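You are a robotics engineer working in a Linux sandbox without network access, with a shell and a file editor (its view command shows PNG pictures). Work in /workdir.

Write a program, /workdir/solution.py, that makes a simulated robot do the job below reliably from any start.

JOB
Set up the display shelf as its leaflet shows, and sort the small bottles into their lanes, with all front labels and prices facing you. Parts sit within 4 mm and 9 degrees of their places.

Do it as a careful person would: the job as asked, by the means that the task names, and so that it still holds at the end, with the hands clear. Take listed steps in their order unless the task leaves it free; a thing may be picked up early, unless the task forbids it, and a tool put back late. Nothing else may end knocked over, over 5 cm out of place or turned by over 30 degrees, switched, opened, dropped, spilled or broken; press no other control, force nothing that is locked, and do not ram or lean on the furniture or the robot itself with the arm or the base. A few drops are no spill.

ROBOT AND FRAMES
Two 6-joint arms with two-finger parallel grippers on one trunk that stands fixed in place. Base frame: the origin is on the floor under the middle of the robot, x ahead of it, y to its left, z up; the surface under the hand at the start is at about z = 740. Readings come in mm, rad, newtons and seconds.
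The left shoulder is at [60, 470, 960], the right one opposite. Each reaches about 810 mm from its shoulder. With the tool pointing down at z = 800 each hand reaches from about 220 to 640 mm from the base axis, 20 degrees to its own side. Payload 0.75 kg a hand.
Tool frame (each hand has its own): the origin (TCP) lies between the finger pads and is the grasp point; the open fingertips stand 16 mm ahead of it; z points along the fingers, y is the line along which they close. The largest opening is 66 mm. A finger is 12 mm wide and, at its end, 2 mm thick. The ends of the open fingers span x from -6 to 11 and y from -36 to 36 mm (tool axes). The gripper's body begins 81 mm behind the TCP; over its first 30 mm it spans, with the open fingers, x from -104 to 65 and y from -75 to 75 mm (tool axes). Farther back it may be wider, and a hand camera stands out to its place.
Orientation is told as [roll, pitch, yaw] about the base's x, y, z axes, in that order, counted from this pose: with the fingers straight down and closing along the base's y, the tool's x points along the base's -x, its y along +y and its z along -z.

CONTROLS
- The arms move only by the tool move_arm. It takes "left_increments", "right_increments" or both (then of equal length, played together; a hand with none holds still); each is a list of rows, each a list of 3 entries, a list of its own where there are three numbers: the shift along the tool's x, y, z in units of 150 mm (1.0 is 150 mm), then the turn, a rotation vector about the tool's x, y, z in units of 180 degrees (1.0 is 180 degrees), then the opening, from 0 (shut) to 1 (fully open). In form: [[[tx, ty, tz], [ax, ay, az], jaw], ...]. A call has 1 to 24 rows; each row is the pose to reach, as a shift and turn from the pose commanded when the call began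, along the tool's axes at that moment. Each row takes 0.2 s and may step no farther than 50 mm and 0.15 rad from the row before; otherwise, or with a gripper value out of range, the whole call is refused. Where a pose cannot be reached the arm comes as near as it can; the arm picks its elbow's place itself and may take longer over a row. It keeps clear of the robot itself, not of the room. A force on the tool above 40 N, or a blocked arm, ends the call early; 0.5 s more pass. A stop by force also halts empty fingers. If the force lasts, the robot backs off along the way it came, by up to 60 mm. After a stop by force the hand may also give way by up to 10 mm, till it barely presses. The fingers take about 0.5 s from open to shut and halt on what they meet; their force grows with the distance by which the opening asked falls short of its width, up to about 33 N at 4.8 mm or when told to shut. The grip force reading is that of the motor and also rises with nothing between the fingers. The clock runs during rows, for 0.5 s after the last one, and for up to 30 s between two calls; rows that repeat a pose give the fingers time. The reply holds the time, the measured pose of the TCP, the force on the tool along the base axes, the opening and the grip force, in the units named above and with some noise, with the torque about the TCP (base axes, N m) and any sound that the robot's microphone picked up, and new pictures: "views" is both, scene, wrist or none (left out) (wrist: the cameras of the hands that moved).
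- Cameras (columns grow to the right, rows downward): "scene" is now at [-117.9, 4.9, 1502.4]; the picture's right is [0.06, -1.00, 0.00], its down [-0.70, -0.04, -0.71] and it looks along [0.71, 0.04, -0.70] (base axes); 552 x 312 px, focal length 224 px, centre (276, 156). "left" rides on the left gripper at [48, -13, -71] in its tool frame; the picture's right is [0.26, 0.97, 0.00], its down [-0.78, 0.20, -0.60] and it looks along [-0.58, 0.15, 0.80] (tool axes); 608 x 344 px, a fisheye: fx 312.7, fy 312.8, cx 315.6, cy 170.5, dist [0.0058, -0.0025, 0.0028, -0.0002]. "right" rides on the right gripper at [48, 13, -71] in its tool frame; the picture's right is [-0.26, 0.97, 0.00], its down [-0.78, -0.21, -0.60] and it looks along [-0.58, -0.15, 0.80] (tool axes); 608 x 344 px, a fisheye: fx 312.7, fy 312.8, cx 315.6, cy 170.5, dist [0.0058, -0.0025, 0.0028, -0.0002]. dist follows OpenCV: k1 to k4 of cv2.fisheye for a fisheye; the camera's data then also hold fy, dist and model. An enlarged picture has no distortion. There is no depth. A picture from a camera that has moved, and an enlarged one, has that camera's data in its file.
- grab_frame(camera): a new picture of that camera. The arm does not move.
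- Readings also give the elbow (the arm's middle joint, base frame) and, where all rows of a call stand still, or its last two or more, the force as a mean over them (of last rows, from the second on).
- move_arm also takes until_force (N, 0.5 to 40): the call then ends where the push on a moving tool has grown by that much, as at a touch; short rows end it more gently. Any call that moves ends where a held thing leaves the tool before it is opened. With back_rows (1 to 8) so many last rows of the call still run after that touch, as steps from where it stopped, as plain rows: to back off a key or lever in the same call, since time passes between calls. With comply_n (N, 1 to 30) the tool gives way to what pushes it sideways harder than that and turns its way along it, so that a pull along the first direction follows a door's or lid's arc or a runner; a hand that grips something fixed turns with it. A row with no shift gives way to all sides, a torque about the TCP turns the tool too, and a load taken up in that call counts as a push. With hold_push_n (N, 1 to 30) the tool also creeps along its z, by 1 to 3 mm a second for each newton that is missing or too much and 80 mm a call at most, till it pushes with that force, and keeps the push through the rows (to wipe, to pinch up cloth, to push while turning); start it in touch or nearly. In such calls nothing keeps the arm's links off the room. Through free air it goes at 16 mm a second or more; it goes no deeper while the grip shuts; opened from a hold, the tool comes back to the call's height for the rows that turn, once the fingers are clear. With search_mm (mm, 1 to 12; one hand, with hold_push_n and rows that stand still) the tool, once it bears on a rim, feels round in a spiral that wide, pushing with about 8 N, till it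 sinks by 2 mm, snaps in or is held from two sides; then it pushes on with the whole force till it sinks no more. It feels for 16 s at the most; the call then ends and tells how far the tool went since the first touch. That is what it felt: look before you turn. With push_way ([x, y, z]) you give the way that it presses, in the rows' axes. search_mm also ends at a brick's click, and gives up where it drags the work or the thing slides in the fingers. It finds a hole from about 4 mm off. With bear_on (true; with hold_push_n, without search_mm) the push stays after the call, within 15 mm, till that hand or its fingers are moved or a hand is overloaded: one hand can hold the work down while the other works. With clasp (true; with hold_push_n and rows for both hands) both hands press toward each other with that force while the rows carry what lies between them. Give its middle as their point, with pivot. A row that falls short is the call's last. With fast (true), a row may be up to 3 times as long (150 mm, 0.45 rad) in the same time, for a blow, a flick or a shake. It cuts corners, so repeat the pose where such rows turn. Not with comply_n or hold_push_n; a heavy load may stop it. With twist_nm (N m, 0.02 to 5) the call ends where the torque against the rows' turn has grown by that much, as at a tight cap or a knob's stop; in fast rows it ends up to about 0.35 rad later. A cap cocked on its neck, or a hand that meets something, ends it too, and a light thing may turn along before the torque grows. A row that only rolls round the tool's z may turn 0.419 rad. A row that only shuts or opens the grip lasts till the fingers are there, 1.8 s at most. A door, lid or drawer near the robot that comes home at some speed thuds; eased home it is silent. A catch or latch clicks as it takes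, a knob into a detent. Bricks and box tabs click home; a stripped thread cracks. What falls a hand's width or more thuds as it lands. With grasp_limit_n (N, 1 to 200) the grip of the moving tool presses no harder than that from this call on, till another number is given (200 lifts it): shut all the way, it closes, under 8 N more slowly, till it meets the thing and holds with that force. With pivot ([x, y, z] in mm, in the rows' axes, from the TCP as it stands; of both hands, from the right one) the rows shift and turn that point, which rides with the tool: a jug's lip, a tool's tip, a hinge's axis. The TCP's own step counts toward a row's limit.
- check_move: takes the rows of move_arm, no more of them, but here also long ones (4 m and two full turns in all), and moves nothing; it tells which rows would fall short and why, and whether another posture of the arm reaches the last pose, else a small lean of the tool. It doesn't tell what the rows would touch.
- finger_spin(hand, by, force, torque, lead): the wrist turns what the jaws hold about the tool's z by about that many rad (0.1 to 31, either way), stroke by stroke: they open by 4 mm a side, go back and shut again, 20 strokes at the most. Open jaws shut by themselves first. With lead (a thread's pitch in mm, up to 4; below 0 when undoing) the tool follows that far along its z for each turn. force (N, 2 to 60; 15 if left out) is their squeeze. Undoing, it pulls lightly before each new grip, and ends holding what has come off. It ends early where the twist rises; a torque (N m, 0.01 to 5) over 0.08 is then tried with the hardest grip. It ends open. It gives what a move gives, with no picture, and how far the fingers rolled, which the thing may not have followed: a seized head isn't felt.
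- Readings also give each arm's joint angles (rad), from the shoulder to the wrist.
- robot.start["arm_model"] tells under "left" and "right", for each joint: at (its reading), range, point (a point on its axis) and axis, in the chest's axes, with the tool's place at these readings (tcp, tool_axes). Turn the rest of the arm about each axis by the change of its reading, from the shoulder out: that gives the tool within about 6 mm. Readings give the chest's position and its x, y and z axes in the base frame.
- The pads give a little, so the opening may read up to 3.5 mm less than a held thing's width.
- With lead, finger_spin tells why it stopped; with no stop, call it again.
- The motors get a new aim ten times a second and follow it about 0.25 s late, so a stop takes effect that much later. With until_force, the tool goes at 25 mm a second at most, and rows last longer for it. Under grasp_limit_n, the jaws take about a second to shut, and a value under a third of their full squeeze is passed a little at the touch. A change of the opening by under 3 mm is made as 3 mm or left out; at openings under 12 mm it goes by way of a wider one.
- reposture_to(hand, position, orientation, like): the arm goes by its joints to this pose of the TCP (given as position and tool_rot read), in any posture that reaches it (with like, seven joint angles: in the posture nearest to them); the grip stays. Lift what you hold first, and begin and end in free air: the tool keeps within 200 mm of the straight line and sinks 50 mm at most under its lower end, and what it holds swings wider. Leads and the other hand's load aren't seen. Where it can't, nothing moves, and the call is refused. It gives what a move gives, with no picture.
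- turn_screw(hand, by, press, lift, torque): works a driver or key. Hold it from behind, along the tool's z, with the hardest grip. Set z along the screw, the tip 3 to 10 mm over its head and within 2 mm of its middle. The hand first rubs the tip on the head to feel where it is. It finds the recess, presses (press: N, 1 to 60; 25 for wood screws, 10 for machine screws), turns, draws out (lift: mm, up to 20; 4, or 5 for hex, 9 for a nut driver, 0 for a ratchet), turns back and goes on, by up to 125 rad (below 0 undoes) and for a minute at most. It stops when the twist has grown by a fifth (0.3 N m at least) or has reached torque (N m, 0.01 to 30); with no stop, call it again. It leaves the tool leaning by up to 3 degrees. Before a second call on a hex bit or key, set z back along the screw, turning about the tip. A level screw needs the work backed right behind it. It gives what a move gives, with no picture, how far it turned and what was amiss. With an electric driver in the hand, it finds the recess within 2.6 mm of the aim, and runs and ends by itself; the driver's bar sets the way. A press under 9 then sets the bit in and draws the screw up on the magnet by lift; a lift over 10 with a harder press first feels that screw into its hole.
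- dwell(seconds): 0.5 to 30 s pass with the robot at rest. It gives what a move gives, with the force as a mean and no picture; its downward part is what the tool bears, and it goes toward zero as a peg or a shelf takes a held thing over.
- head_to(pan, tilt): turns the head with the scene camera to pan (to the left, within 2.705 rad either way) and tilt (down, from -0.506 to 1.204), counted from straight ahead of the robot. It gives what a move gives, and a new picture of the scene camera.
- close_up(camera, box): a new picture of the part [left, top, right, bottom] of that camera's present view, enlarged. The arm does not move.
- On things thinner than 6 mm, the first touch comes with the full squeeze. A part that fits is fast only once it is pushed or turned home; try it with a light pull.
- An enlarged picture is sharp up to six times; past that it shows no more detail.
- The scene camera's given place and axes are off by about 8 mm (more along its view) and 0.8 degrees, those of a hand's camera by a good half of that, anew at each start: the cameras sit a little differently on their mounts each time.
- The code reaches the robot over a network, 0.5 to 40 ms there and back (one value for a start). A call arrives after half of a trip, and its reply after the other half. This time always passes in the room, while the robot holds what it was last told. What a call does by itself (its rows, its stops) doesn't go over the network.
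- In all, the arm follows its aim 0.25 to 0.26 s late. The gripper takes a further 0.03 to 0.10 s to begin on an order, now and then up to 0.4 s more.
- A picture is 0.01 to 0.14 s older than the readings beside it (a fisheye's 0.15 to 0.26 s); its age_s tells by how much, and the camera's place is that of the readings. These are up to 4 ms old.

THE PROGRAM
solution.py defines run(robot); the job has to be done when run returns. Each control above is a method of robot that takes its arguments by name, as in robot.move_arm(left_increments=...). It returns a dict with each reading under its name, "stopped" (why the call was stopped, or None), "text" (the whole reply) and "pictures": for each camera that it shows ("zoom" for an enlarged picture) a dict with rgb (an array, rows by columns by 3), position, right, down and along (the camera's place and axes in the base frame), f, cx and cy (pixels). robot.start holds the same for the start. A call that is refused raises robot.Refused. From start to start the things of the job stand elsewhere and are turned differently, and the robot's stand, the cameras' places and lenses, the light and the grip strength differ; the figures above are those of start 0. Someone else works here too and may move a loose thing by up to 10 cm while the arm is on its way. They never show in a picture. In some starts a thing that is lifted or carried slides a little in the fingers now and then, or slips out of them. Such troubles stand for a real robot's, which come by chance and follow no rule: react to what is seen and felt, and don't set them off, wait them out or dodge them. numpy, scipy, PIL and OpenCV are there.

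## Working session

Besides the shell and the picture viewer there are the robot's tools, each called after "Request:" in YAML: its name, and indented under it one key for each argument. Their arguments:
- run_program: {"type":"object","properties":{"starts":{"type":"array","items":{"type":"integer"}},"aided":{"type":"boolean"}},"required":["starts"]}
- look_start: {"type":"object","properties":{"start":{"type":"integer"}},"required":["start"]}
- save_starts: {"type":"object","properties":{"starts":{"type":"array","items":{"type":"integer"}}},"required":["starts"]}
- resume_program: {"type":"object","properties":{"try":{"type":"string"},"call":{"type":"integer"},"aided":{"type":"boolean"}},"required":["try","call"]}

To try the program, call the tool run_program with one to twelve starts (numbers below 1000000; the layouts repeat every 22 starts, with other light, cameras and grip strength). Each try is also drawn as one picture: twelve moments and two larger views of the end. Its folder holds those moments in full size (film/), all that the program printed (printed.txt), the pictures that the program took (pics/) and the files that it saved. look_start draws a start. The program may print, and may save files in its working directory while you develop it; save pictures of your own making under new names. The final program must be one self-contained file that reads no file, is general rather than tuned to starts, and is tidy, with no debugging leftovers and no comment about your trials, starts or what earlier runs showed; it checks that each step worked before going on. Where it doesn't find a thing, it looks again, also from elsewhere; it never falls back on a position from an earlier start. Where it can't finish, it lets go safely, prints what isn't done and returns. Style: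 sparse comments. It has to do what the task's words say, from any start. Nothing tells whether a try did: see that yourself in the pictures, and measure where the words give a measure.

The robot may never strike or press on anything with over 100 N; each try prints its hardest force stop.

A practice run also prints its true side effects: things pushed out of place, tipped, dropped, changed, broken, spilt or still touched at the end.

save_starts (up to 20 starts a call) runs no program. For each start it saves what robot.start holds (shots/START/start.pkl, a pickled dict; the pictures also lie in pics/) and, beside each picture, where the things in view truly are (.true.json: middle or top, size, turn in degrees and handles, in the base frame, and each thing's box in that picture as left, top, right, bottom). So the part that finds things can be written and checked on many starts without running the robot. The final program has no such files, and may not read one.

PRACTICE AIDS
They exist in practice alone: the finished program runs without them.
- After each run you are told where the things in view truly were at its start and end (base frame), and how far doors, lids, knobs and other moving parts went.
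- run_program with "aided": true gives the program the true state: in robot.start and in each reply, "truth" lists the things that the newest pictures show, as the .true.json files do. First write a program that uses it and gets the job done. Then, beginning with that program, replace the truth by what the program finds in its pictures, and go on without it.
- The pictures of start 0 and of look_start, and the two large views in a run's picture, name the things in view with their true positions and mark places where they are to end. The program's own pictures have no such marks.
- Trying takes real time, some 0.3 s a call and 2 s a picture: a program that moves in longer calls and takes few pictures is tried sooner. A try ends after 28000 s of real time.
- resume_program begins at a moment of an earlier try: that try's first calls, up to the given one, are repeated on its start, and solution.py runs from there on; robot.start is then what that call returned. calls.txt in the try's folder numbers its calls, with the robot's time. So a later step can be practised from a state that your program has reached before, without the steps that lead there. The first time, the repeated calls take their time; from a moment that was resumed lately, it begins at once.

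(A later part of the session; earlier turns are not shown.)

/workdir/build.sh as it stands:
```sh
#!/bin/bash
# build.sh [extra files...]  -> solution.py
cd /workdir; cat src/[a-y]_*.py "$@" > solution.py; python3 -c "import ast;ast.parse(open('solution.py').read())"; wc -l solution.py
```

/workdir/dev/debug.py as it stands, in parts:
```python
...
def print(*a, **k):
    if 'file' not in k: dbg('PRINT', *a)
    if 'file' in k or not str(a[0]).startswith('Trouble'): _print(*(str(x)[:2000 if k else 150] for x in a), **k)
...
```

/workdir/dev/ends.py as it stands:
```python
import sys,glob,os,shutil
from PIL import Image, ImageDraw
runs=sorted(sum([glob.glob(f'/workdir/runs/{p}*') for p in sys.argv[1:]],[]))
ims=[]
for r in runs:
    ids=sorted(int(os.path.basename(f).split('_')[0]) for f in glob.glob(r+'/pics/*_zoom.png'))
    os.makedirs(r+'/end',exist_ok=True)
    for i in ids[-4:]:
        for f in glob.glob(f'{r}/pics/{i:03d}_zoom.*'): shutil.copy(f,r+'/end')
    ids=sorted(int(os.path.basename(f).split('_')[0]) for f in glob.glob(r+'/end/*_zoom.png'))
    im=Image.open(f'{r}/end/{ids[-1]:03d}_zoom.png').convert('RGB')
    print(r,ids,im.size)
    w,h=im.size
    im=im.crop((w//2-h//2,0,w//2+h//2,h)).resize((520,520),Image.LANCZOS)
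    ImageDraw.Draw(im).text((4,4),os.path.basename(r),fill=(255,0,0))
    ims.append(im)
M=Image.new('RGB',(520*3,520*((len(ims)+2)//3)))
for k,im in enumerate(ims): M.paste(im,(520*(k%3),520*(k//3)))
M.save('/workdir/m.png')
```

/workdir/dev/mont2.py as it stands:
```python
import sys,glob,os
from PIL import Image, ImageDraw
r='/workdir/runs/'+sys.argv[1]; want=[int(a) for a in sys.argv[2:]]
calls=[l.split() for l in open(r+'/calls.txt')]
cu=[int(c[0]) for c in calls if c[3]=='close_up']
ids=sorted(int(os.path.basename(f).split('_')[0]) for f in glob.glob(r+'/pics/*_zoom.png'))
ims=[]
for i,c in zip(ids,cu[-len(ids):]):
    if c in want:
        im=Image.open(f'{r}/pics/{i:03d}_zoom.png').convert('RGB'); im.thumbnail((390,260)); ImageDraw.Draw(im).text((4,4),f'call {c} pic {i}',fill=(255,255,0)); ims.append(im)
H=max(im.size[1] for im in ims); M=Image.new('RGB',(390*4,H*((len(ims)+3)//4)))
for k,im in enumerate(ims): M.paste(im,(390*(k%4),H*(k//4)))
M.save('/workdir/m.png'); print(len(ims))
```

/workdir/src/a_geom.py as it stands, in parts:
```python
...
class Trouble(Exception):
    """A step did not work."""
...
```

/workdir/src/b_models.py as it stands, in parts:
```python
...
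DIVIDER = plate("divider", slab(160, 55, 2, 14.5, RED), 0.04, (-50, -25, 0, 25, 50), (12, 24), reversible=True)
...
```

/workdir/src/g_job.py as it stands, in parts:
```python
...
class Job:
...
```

```bash
cd /workdir; python3 dev/ends.py 071; cp m.png ends071.png; python3 - <<'EOF'
for run in ('071_start410','071_start411'):
    L=[l.split() for l in open(f'/workdir/runs/{run}/calls.txt')]
    s=''.join({'close_up':'c','move_arm':'m','reposture_to':'R'}.get(l[3],'?') for l in L)
    import re
    print(run)
    for m in re.finditer(r'Rc+',s): print('  ',m.start()+1,L[m.start()][1],len(m.group())-1)
    if '410' in run:
        for k in range(40,260,50): print(k+1, s[k:k+50])
EOF
```

```text
/workdir/runs/071_start409 [1128, 1132, 1133, 1138] (552, 312)
/workdir/runs/071_start410 [1202, 1206, 1207, 1212] (552, 312)
/workdir/runs/071_start411 [1397, 1401, 1402, 1407] (552, 312)
/workdir/runs/071_start412 [1202, 1206, 1207, 1212] (552, 312)
/workdir/runs/071_start413 [1208, 1212, 1213, 1218] (552, 312)
/workdir/runs/071_start414 [1269, 1273, 1274, 1279] (552, 312)
071_start410
   7 15.4 39
   190 238.7 3
   235 291.8 3
   473 579.2 3
   518 630.3 3
   1150 1381.8 1
41 ccccccmcmcmcmcmRmmcmcmcmcmmRmmccmmmccmccmmccmmmmcc
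91 mmccmmmmmmmmmccmmmccmmmccmmmccmccmmccmccmmmmccmmmm
141 mccmmmccmmmccmmmmmmccmccmmccmccmccmmmmmccmmmccmmmR
191 cccmmmccmmmccmccmccmmccmccmmmmmccmmccmmmccmmRcccmm
241 ccmmmccmccmccmccmmmmmmmmmmccmmmccmmmRmmmccmmmccmcc
071_start411
   7 14.9 38
   209 256.2 3
   253 307.9 3
   460 544.5 3
   1343 1567.6 1
```

View /workdir/ends071.png

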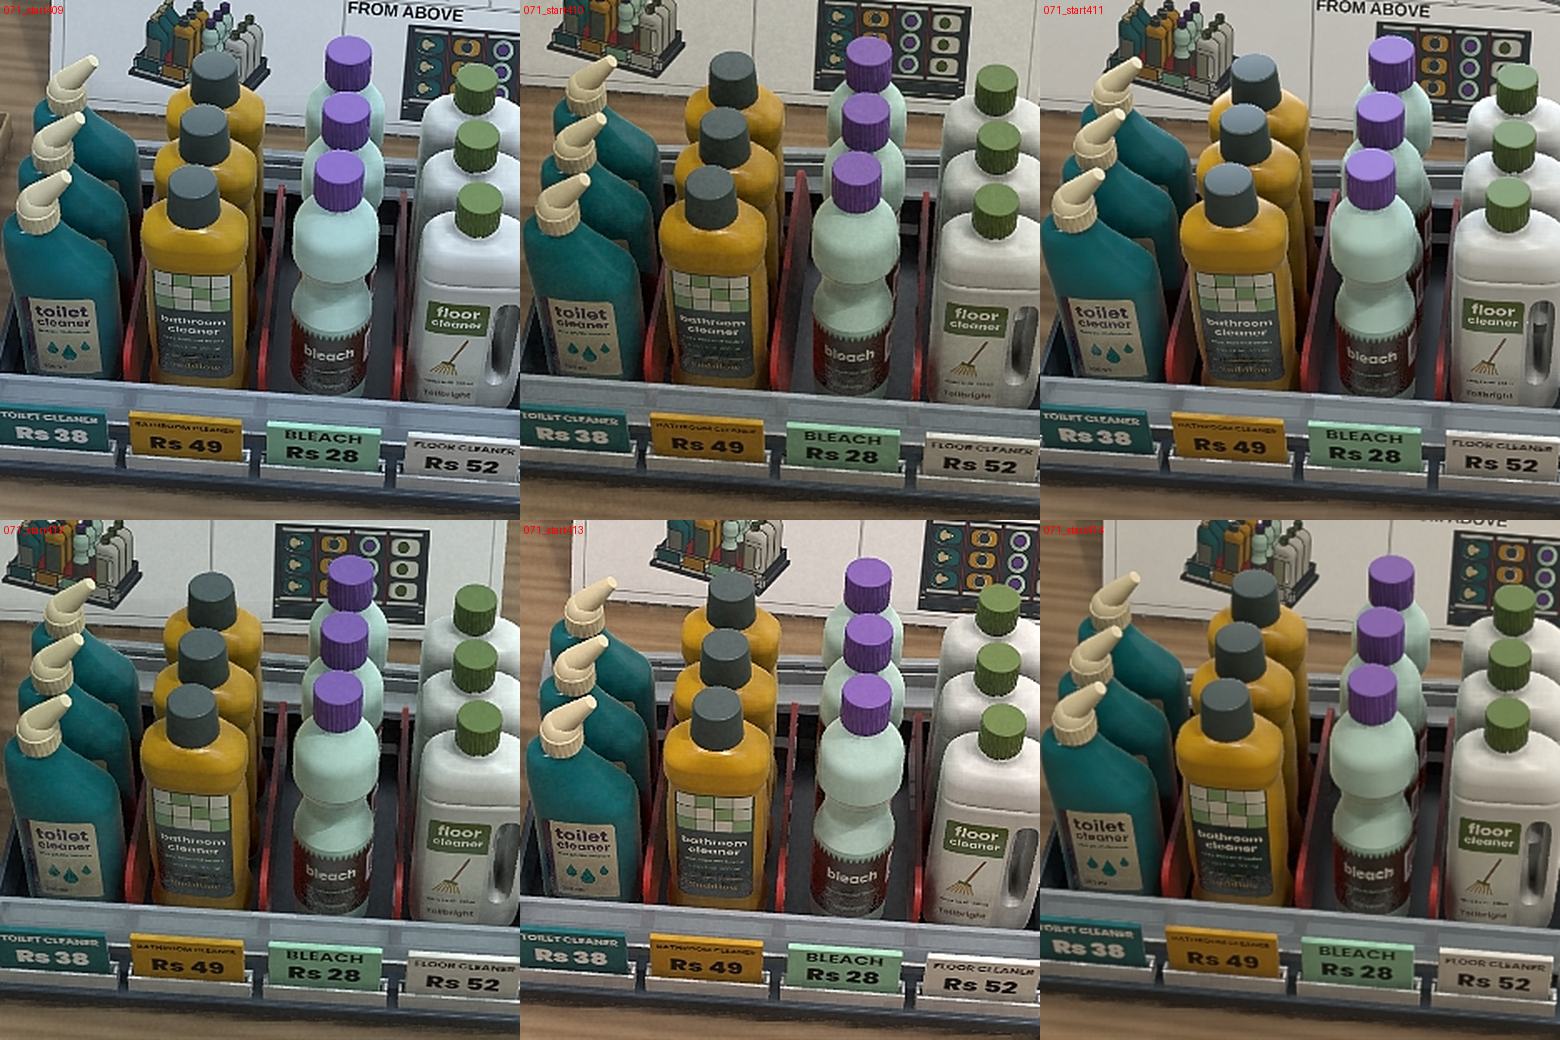

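```bash
cd /workdir; mkdir -p keep; cp -r runs/071_start410 keep/; du -sh keep; python3 dev/mont2.py 071_start410 191 192 193 236 237 238 474 475 476 519 520 521 1151; cp m.png m2.png; python3 dev/mont2.py 071_start410 $(seq 140 190)
```

```text
215M	keep
13
20
```

View /workdir/m2.png

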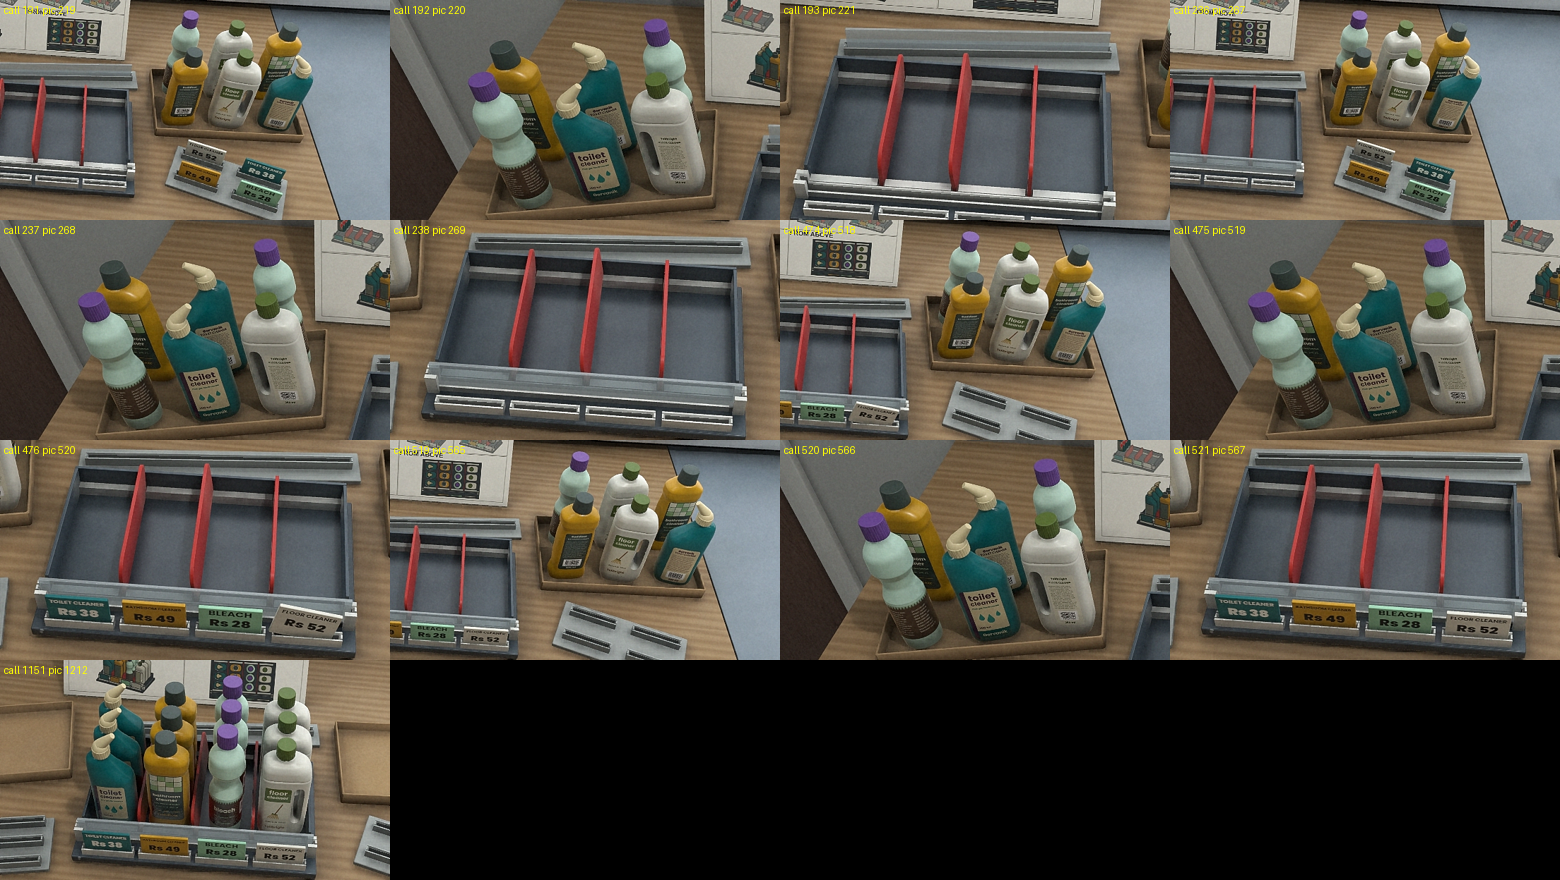

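View /workdir/m.png

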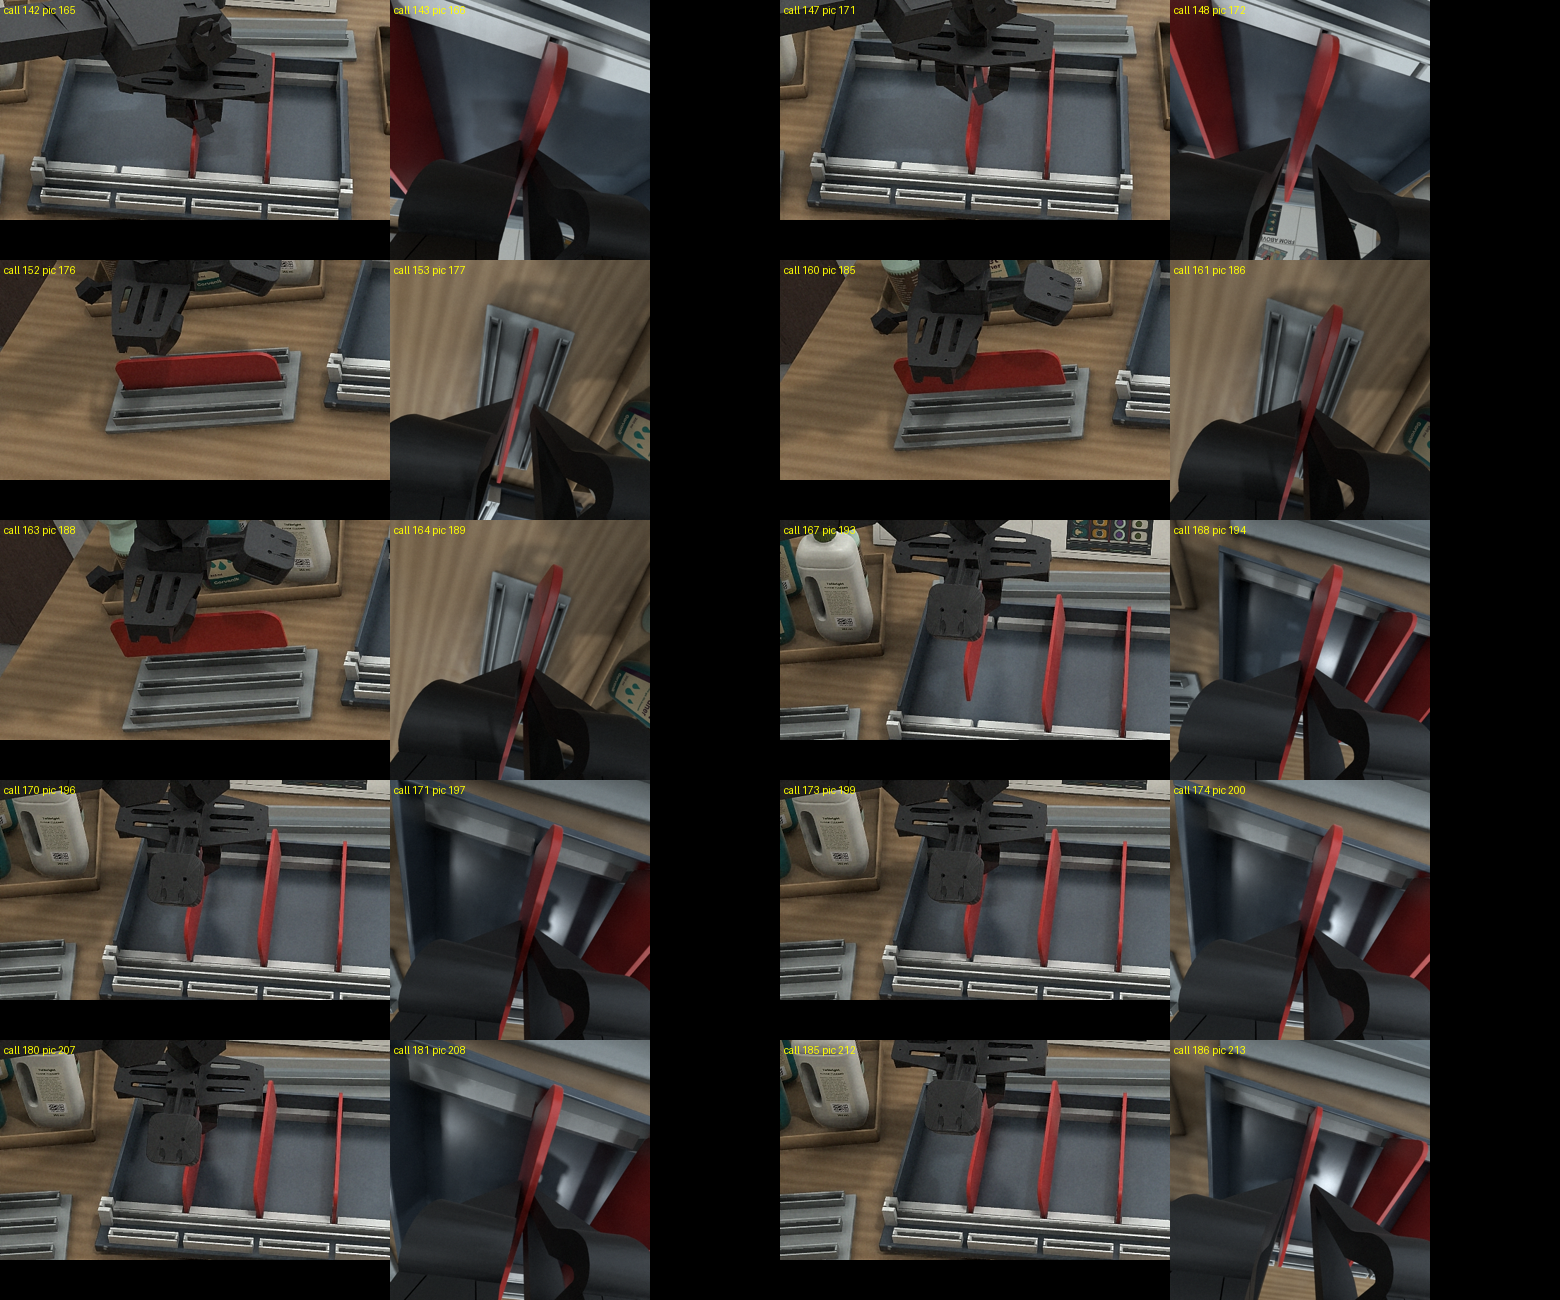

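```bash
cd /workdir; ls runs/051_start301/snap | wc -l; ls runs/068_start374/snap | wc -l; ls runs/037_start260/snap | wc -l; cat > dev/stop1.py <<'EOF'

_do0 = Job.do
def _do(job, step):
    if step.kind is not DIVIDER: raise Trouble('test ends')
    return _do0(job, step)
Job.do = _do
EOF
./build.sh dev/debug.py dev/stop1.py; sed -n 1,140p src/e_plan.py
```

```text
1352
1188
1696
2553 solution.py


# ---------------------------------------------------------------- planning

@dataclass(eq=False)
class Seat:
    """Where a part can stand: in a holder, or on the table. Its approach is a list of offsets, far to near."""
    holder: Frame
    local: np.ndarray
    approach: list
    play: np.ndarray

    @property
    def T(self):
        return self.at((0, 0, 0))

    def at(self, offset):
        return (np.eye(4) if self.holder is None else self.holder.T) @ pose(*offset) @ self.local

    def turned(self, angle):
        return Seat(self.holder, self.local @ about("z", angle), self.approach, self.play)


def foot_of(part):
    half = part.shape.high[1] if part.kind.flat else 0
    return np.array([(0, half, 0), (0, -half, 0)])


def foot_error(part, seat):
    """How far the ends of a part's foot are from their places, in the seat's axes."""
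    return apply(inv(seat.T) @ part.T, foot_of(part)) - foot_of(part)


def hangs_over(part, seat):
    return np.abs(foot_error(part, seat)[:, :2]).max() < 8 and apart(part.T, seat.T)[1] < 12 * DEG


class Relief:
    """The height of what stands on the table, for telling where a hand can be."""
    CELL, CORNER, SIZE = 2, np.array([100, -760]), np.array([420, 820])

    def __init__(self, things, bodies=()):
        bodies = [(thing.shape, thing.T) for thing in things] + list(bodies)
        points = np.vstack([apply(T, shape.skin) for shape, T in bodies] + [[0, 0, 0]])
        heights = np.full(self.SIZE, TABLE_Z, np.float32)
        np.maximum.at(heights, self.cells(points.T), np.float32(points[:, 2]))
        self.grown = {0: cv2.morphologyEx(heights, cv2.MORPH_CLOSE, np.ones((5, 5)))}

    def cells(self, points):
        return tuple(((points[k] - self.CORNER[k]) / self.CELL).astype(int).clip(0, self.SIZE[k] - 1) for k in (0, 1))

    def under(self, cloud, margin):
        """For each point of a cloud, given as x, y and z, whether all things stay that far from it."""
        if margin not in self.grown:
            disc = cv2.getStructuringElement(cv2.MORPH_ELLIPSE, 2 * [margin // self.CELL * 2 + 1])
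            self.grown[margin] = cv2.dilate(self.grown[0], disc) + margin
        return cloud[2] > self.grown[margin][self.cells(cloud)]

    def clears(self, poses, points, margin):
        """For each pose, whether the points that it carries keep the margin."""
        cloud = np.float32(poses[:, :3, :3]) @ np.float32(points.T) + np.float32(poses[:, :3, 3:])
        return self.under(cloud.transpose(1, 0, 2), margin).all(1)

    def admits(self, arm, poses, points, margin):
        """The same for a hand with its forearm, where the arm can take the pose at all."""
        q, room = arm.solve(poses)
        free = (room > 0) & self.clears(poses, points, margin)
        free[free] = self.clears(poses[free], PALM.skin, margin)
        if free.any():
            fore = poses @ pose(z=-TOOL)
            fore[:, :3, :3] = swung(arm.chain.sense * q[:, 0], q[:, 1] + q[:, 2])
            free[free] = self.clears(fore[free] @ pose(z=-FOREARM), LINK.skin, margin)
        return free


def raised(T, heights):
    return np.array([pose(z=height) @ T for height in heights])


def roadmap(arm, start, goal, level):
    """Poses to pass by: round the start, and scattered along the way, toward the robot and above."""
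    rng, ends = np.random.default_rng(2), arm.solve(np.array([start, goal]))[0]
    vias = [pose(*shift) @ start for shift in itertools.product((0, -30, -170), range(-110, 111, 22), (20, 50))]
    for share in rng.uniform(-0.1, 1.1, 120).clip(0, 1):
        via = arm.chain.forward(ends[0] + share * (ends[1] - ends[0]))[2]
        if level:
            via = about("z", yaw_of(via @ inv(goal))) @ goal
        via[:3, 3] = start[:3, 3] + share * (goal - start)[:3, 3] + rng.uniform((-240, -90, 10), (30, 90, 220))
        vias.append(via)
    return vias


def find_path(arm, start, goal, points, relief, margin, level=False):
    """Straight moves from above the start to above the goal, by a best-first search that checks its edges late."""
    heights, back = np.arange(0, 226, 15), 0.35 * unit((arm.shoulder - start)[:2, 3])
    slanted = [pose(*back * height, height) @ start for height in heights[2:7]]
    nodes = np.vstack([raised(start, heights), raised(goal, heights), roadmap(arm, start, goal, level), slanted])
    rise, drop = np.full((2, len(nodes)), np.inf)
    rise[:len(heights)] = drop[len(heights):2 * len(heights)] = heights + 60 * (heights > 0)
    if arm.held:
        rise[-len(slanted):] = heights[2:7] + 800
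    usable = relief.admits(arm, nodes, points, margin)
    nodes, rise, drop = nodes[usable], rise[usable], drop[usable]
    if np.isinf(rise.min(initial=np.inf) + drop.min(initial=np.inf)):
        return None
    q, (distance, angle) = arm.solve(nodes)[0], apart(nodes[:, None], nodes)
    length = distance + 130 * angle
    costs = np.where((np.abs(q[:, None] - q).max(2) < 3.6) & (angle < 3), length + 120, np.inf)
    ahead = np.minimum((length + 120 + drop).min(1), drop)
    edges, reached = np.where(np.eye(len(nodes)), rise + ahead, np.inf), {}
    for _ in range(1500):
        last, node = np.unravel_index(edges.argmin(), edges.shape)
        spent, edges[last, node] = edges[last, node] - ahead[node], np.inf
        if np.isinf(spent):
            break
        poses = between(nodes[last], nodes[node], np.linspace(0, 1, int(length[last, node] / 12) + 3))
        if (relief.admits(arm, poses[2::5], points, margin).all() and relief.admits(arm, poses, points, margin).all()
                and np.abs(np.diff(arm.solve(poses)[0], axis=0)).max() < 0.3):
            reached[node] = reached.get(last, []) + [nodes[node]]
            if np.isfinite(drop[node]):
                return reached[node]
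            halfway, room = arm.solve(between(nodes[node], nodes, np.full(len(nodes), 0.5)))
            smooth = (room > 0) & (np.abs(halfway - (q + q[node]) / 2).max(1) < 1.2)
            edges[node] = np.where(smooth, spent + costs[node] + ahead, np.inf)
            edges[:, list(reached)] = np.inf
    return None


def by_edges(kind, grasp):
    """Whether the fingers close on a plate's top and bottom edges rather than on its faces."""
    return kind.flat and abs(grasp[2, 1]) > 0.7


def width_in(kind, grasp):
    return kind.shape.high[2] if by_edges(kind, grasp) else kind.thickness


def approach_opening(kind, grasp=np.eye(4)):
    if by_edges(kind, grasp):
        return min(kind.shape.high[2] + 12, FULL_OPENING)
```

Request:
run_program:
  starts: [410]

```text
start 410: the program ran to its end; ended at 247 s after 207 calls; force stops 0; side effects: none; picture: runs/072_start410/film.png
truly, at the start (base frame, mm): lane divider middle [351.0, 356.0, 775.0], turned -81.0 degrees; lane divider middle [384.0, 362.0, 775.0], turned -81.0 degrees; lane divider middle [418.0, 367.0, 775.0], turned -81.0 degrees; front guard middle [640.0, 60.0, 768.0], turned -86.0 degrees; toilet cleaner ticket middle [425.0, -313.0, 771.0], turned -108.0 degrees; bathroom cleaner ticket middle [410.0, -206.0, 771.0], turned -108.0 degrees; bleach ticket middle [379.0, -298.0, 771.0], turned -108.0 degrees; floor cleaner ticket middle [455.0, -222.0, 771.0], turned -108.0 degrees; small bleach bottle middle [523.0, 494.0, 837.0], turned 61.0 degrees; small toilet cleaner bottle middle [540.0, 409.0, 829.0], turned -71.0 degrees; small floor cleaner bottle middle [558.0, 321.0, 829.0], turned 93.0 degrees; small bathroom cleaner bottle middle [599.0, 510.0, 829.0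], turned -93.0 degrees; small toilet cleaner bottle middle [617.0, 422.0, 829.0], turned 116.0 degrees; small bleach bottle middle [634.0, 337.0, 837.0], turned -149.0 degrees; small bathroom cleaner bottle middle [555.0, -187.0, 829.0], turned 97.0 degrees; small floor cleaner bottle middle [558.0, -275.0, 829.0], turned -99.0 degrees
truly, at the end (base frame, mm): lane divider middle [496.0, 143.0, 783.0], turned -180.0 degrees; lane divider middle [496.0, 65.0, 783.0], turned -180.0 degrees; lane divider middle [496.0, -13.0, 783.0], turned 0.0 degrees; front guard middle [640.0, 60.0, 768.0], turned -86.0 degrees; toilet cleaner ticket middle [425.0, -313.0, 771.0], turned -108.0 degrees; bathroom cleaner ticket middle [410.0, -206.0, 771.0], turned -108.0 degrees; bleach ticket middle [379.0, -298.0, 771.0], turned -108.0 degrees; floor cleaner ticket middle [455.0, -222.0, 771.0], turned -108.0 degrees; small bleach bottle middle [523.0, 494.0, 837.0], turned 61.0 degrees; small toilet cleaner bottle middle [540.0, 409.0, 829.0], turned -71.0 degrees; small floor cleaner bottle middle [558.0, 321.0, 829.0], turned 93.0 degrees; small bathroom cleaner bottle middle [599.0, 510.0, 829.0], turned -93.0 degrees; small toilet cleaner bottle middle [617.0, 422.0, 829.0], turned 116.0 degrees; small bleach bottle middle [634.0, 337.0, 837.0], turned -149.0 degrees; small bathroom cleaner bottle middle [555.0, -187.0, 829.0], turned 97.0 degrees; small floor cleaner bottle middle [558.0, -275.0, 829.0], turned -99.0 degrees
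Stopped: test ends.
Not done: the front guard in its slot, the toilet cleaner ticket at lane 1, the bathroom cleaner ticket at lane 2, the bleach ticket at lane 3, the fl
```

```bash
cd /workdir && cp final069.py solution.py && diff -r src src069 && echo same && ./build.sh && cmp solution.py final069.py && echo built-identical; wc -l solution.py; ls; ls runs | tail -30; df -h . | tail -1
```

```text
same
2467 solution.py
built-identical
2467 solution.py
all.txt
build.sh
crop.py
cv.sh
dev
ends070.png
ends071.png
ev.sh
f.png
final039.py
final058.py
final065.py
final069.py
fl.sh
keep
last.sh
m.png
m038.png
m2.png
mont.py
pics
runs
rv.sh
seg.sh
shots
solution.py
src
src039
src058
src065
src069
start0
sum.sh
zz.sh
067_start381
067_start383
067_start386
067_start389
067_start392
068_start374
068_start389
069_start393
069_start394
069_start395
069_start396
069_start397
069_start398
069_start399
069_start400
069_start401
069_start402
070_start403
070_start404
070_start405
070_start406
070_start407
070_start408
071_start409
071_start410
071_start411
071_start412
071_start413
071_start414
072_start410
/dev/vda        252G   21G   61G  26% /
```

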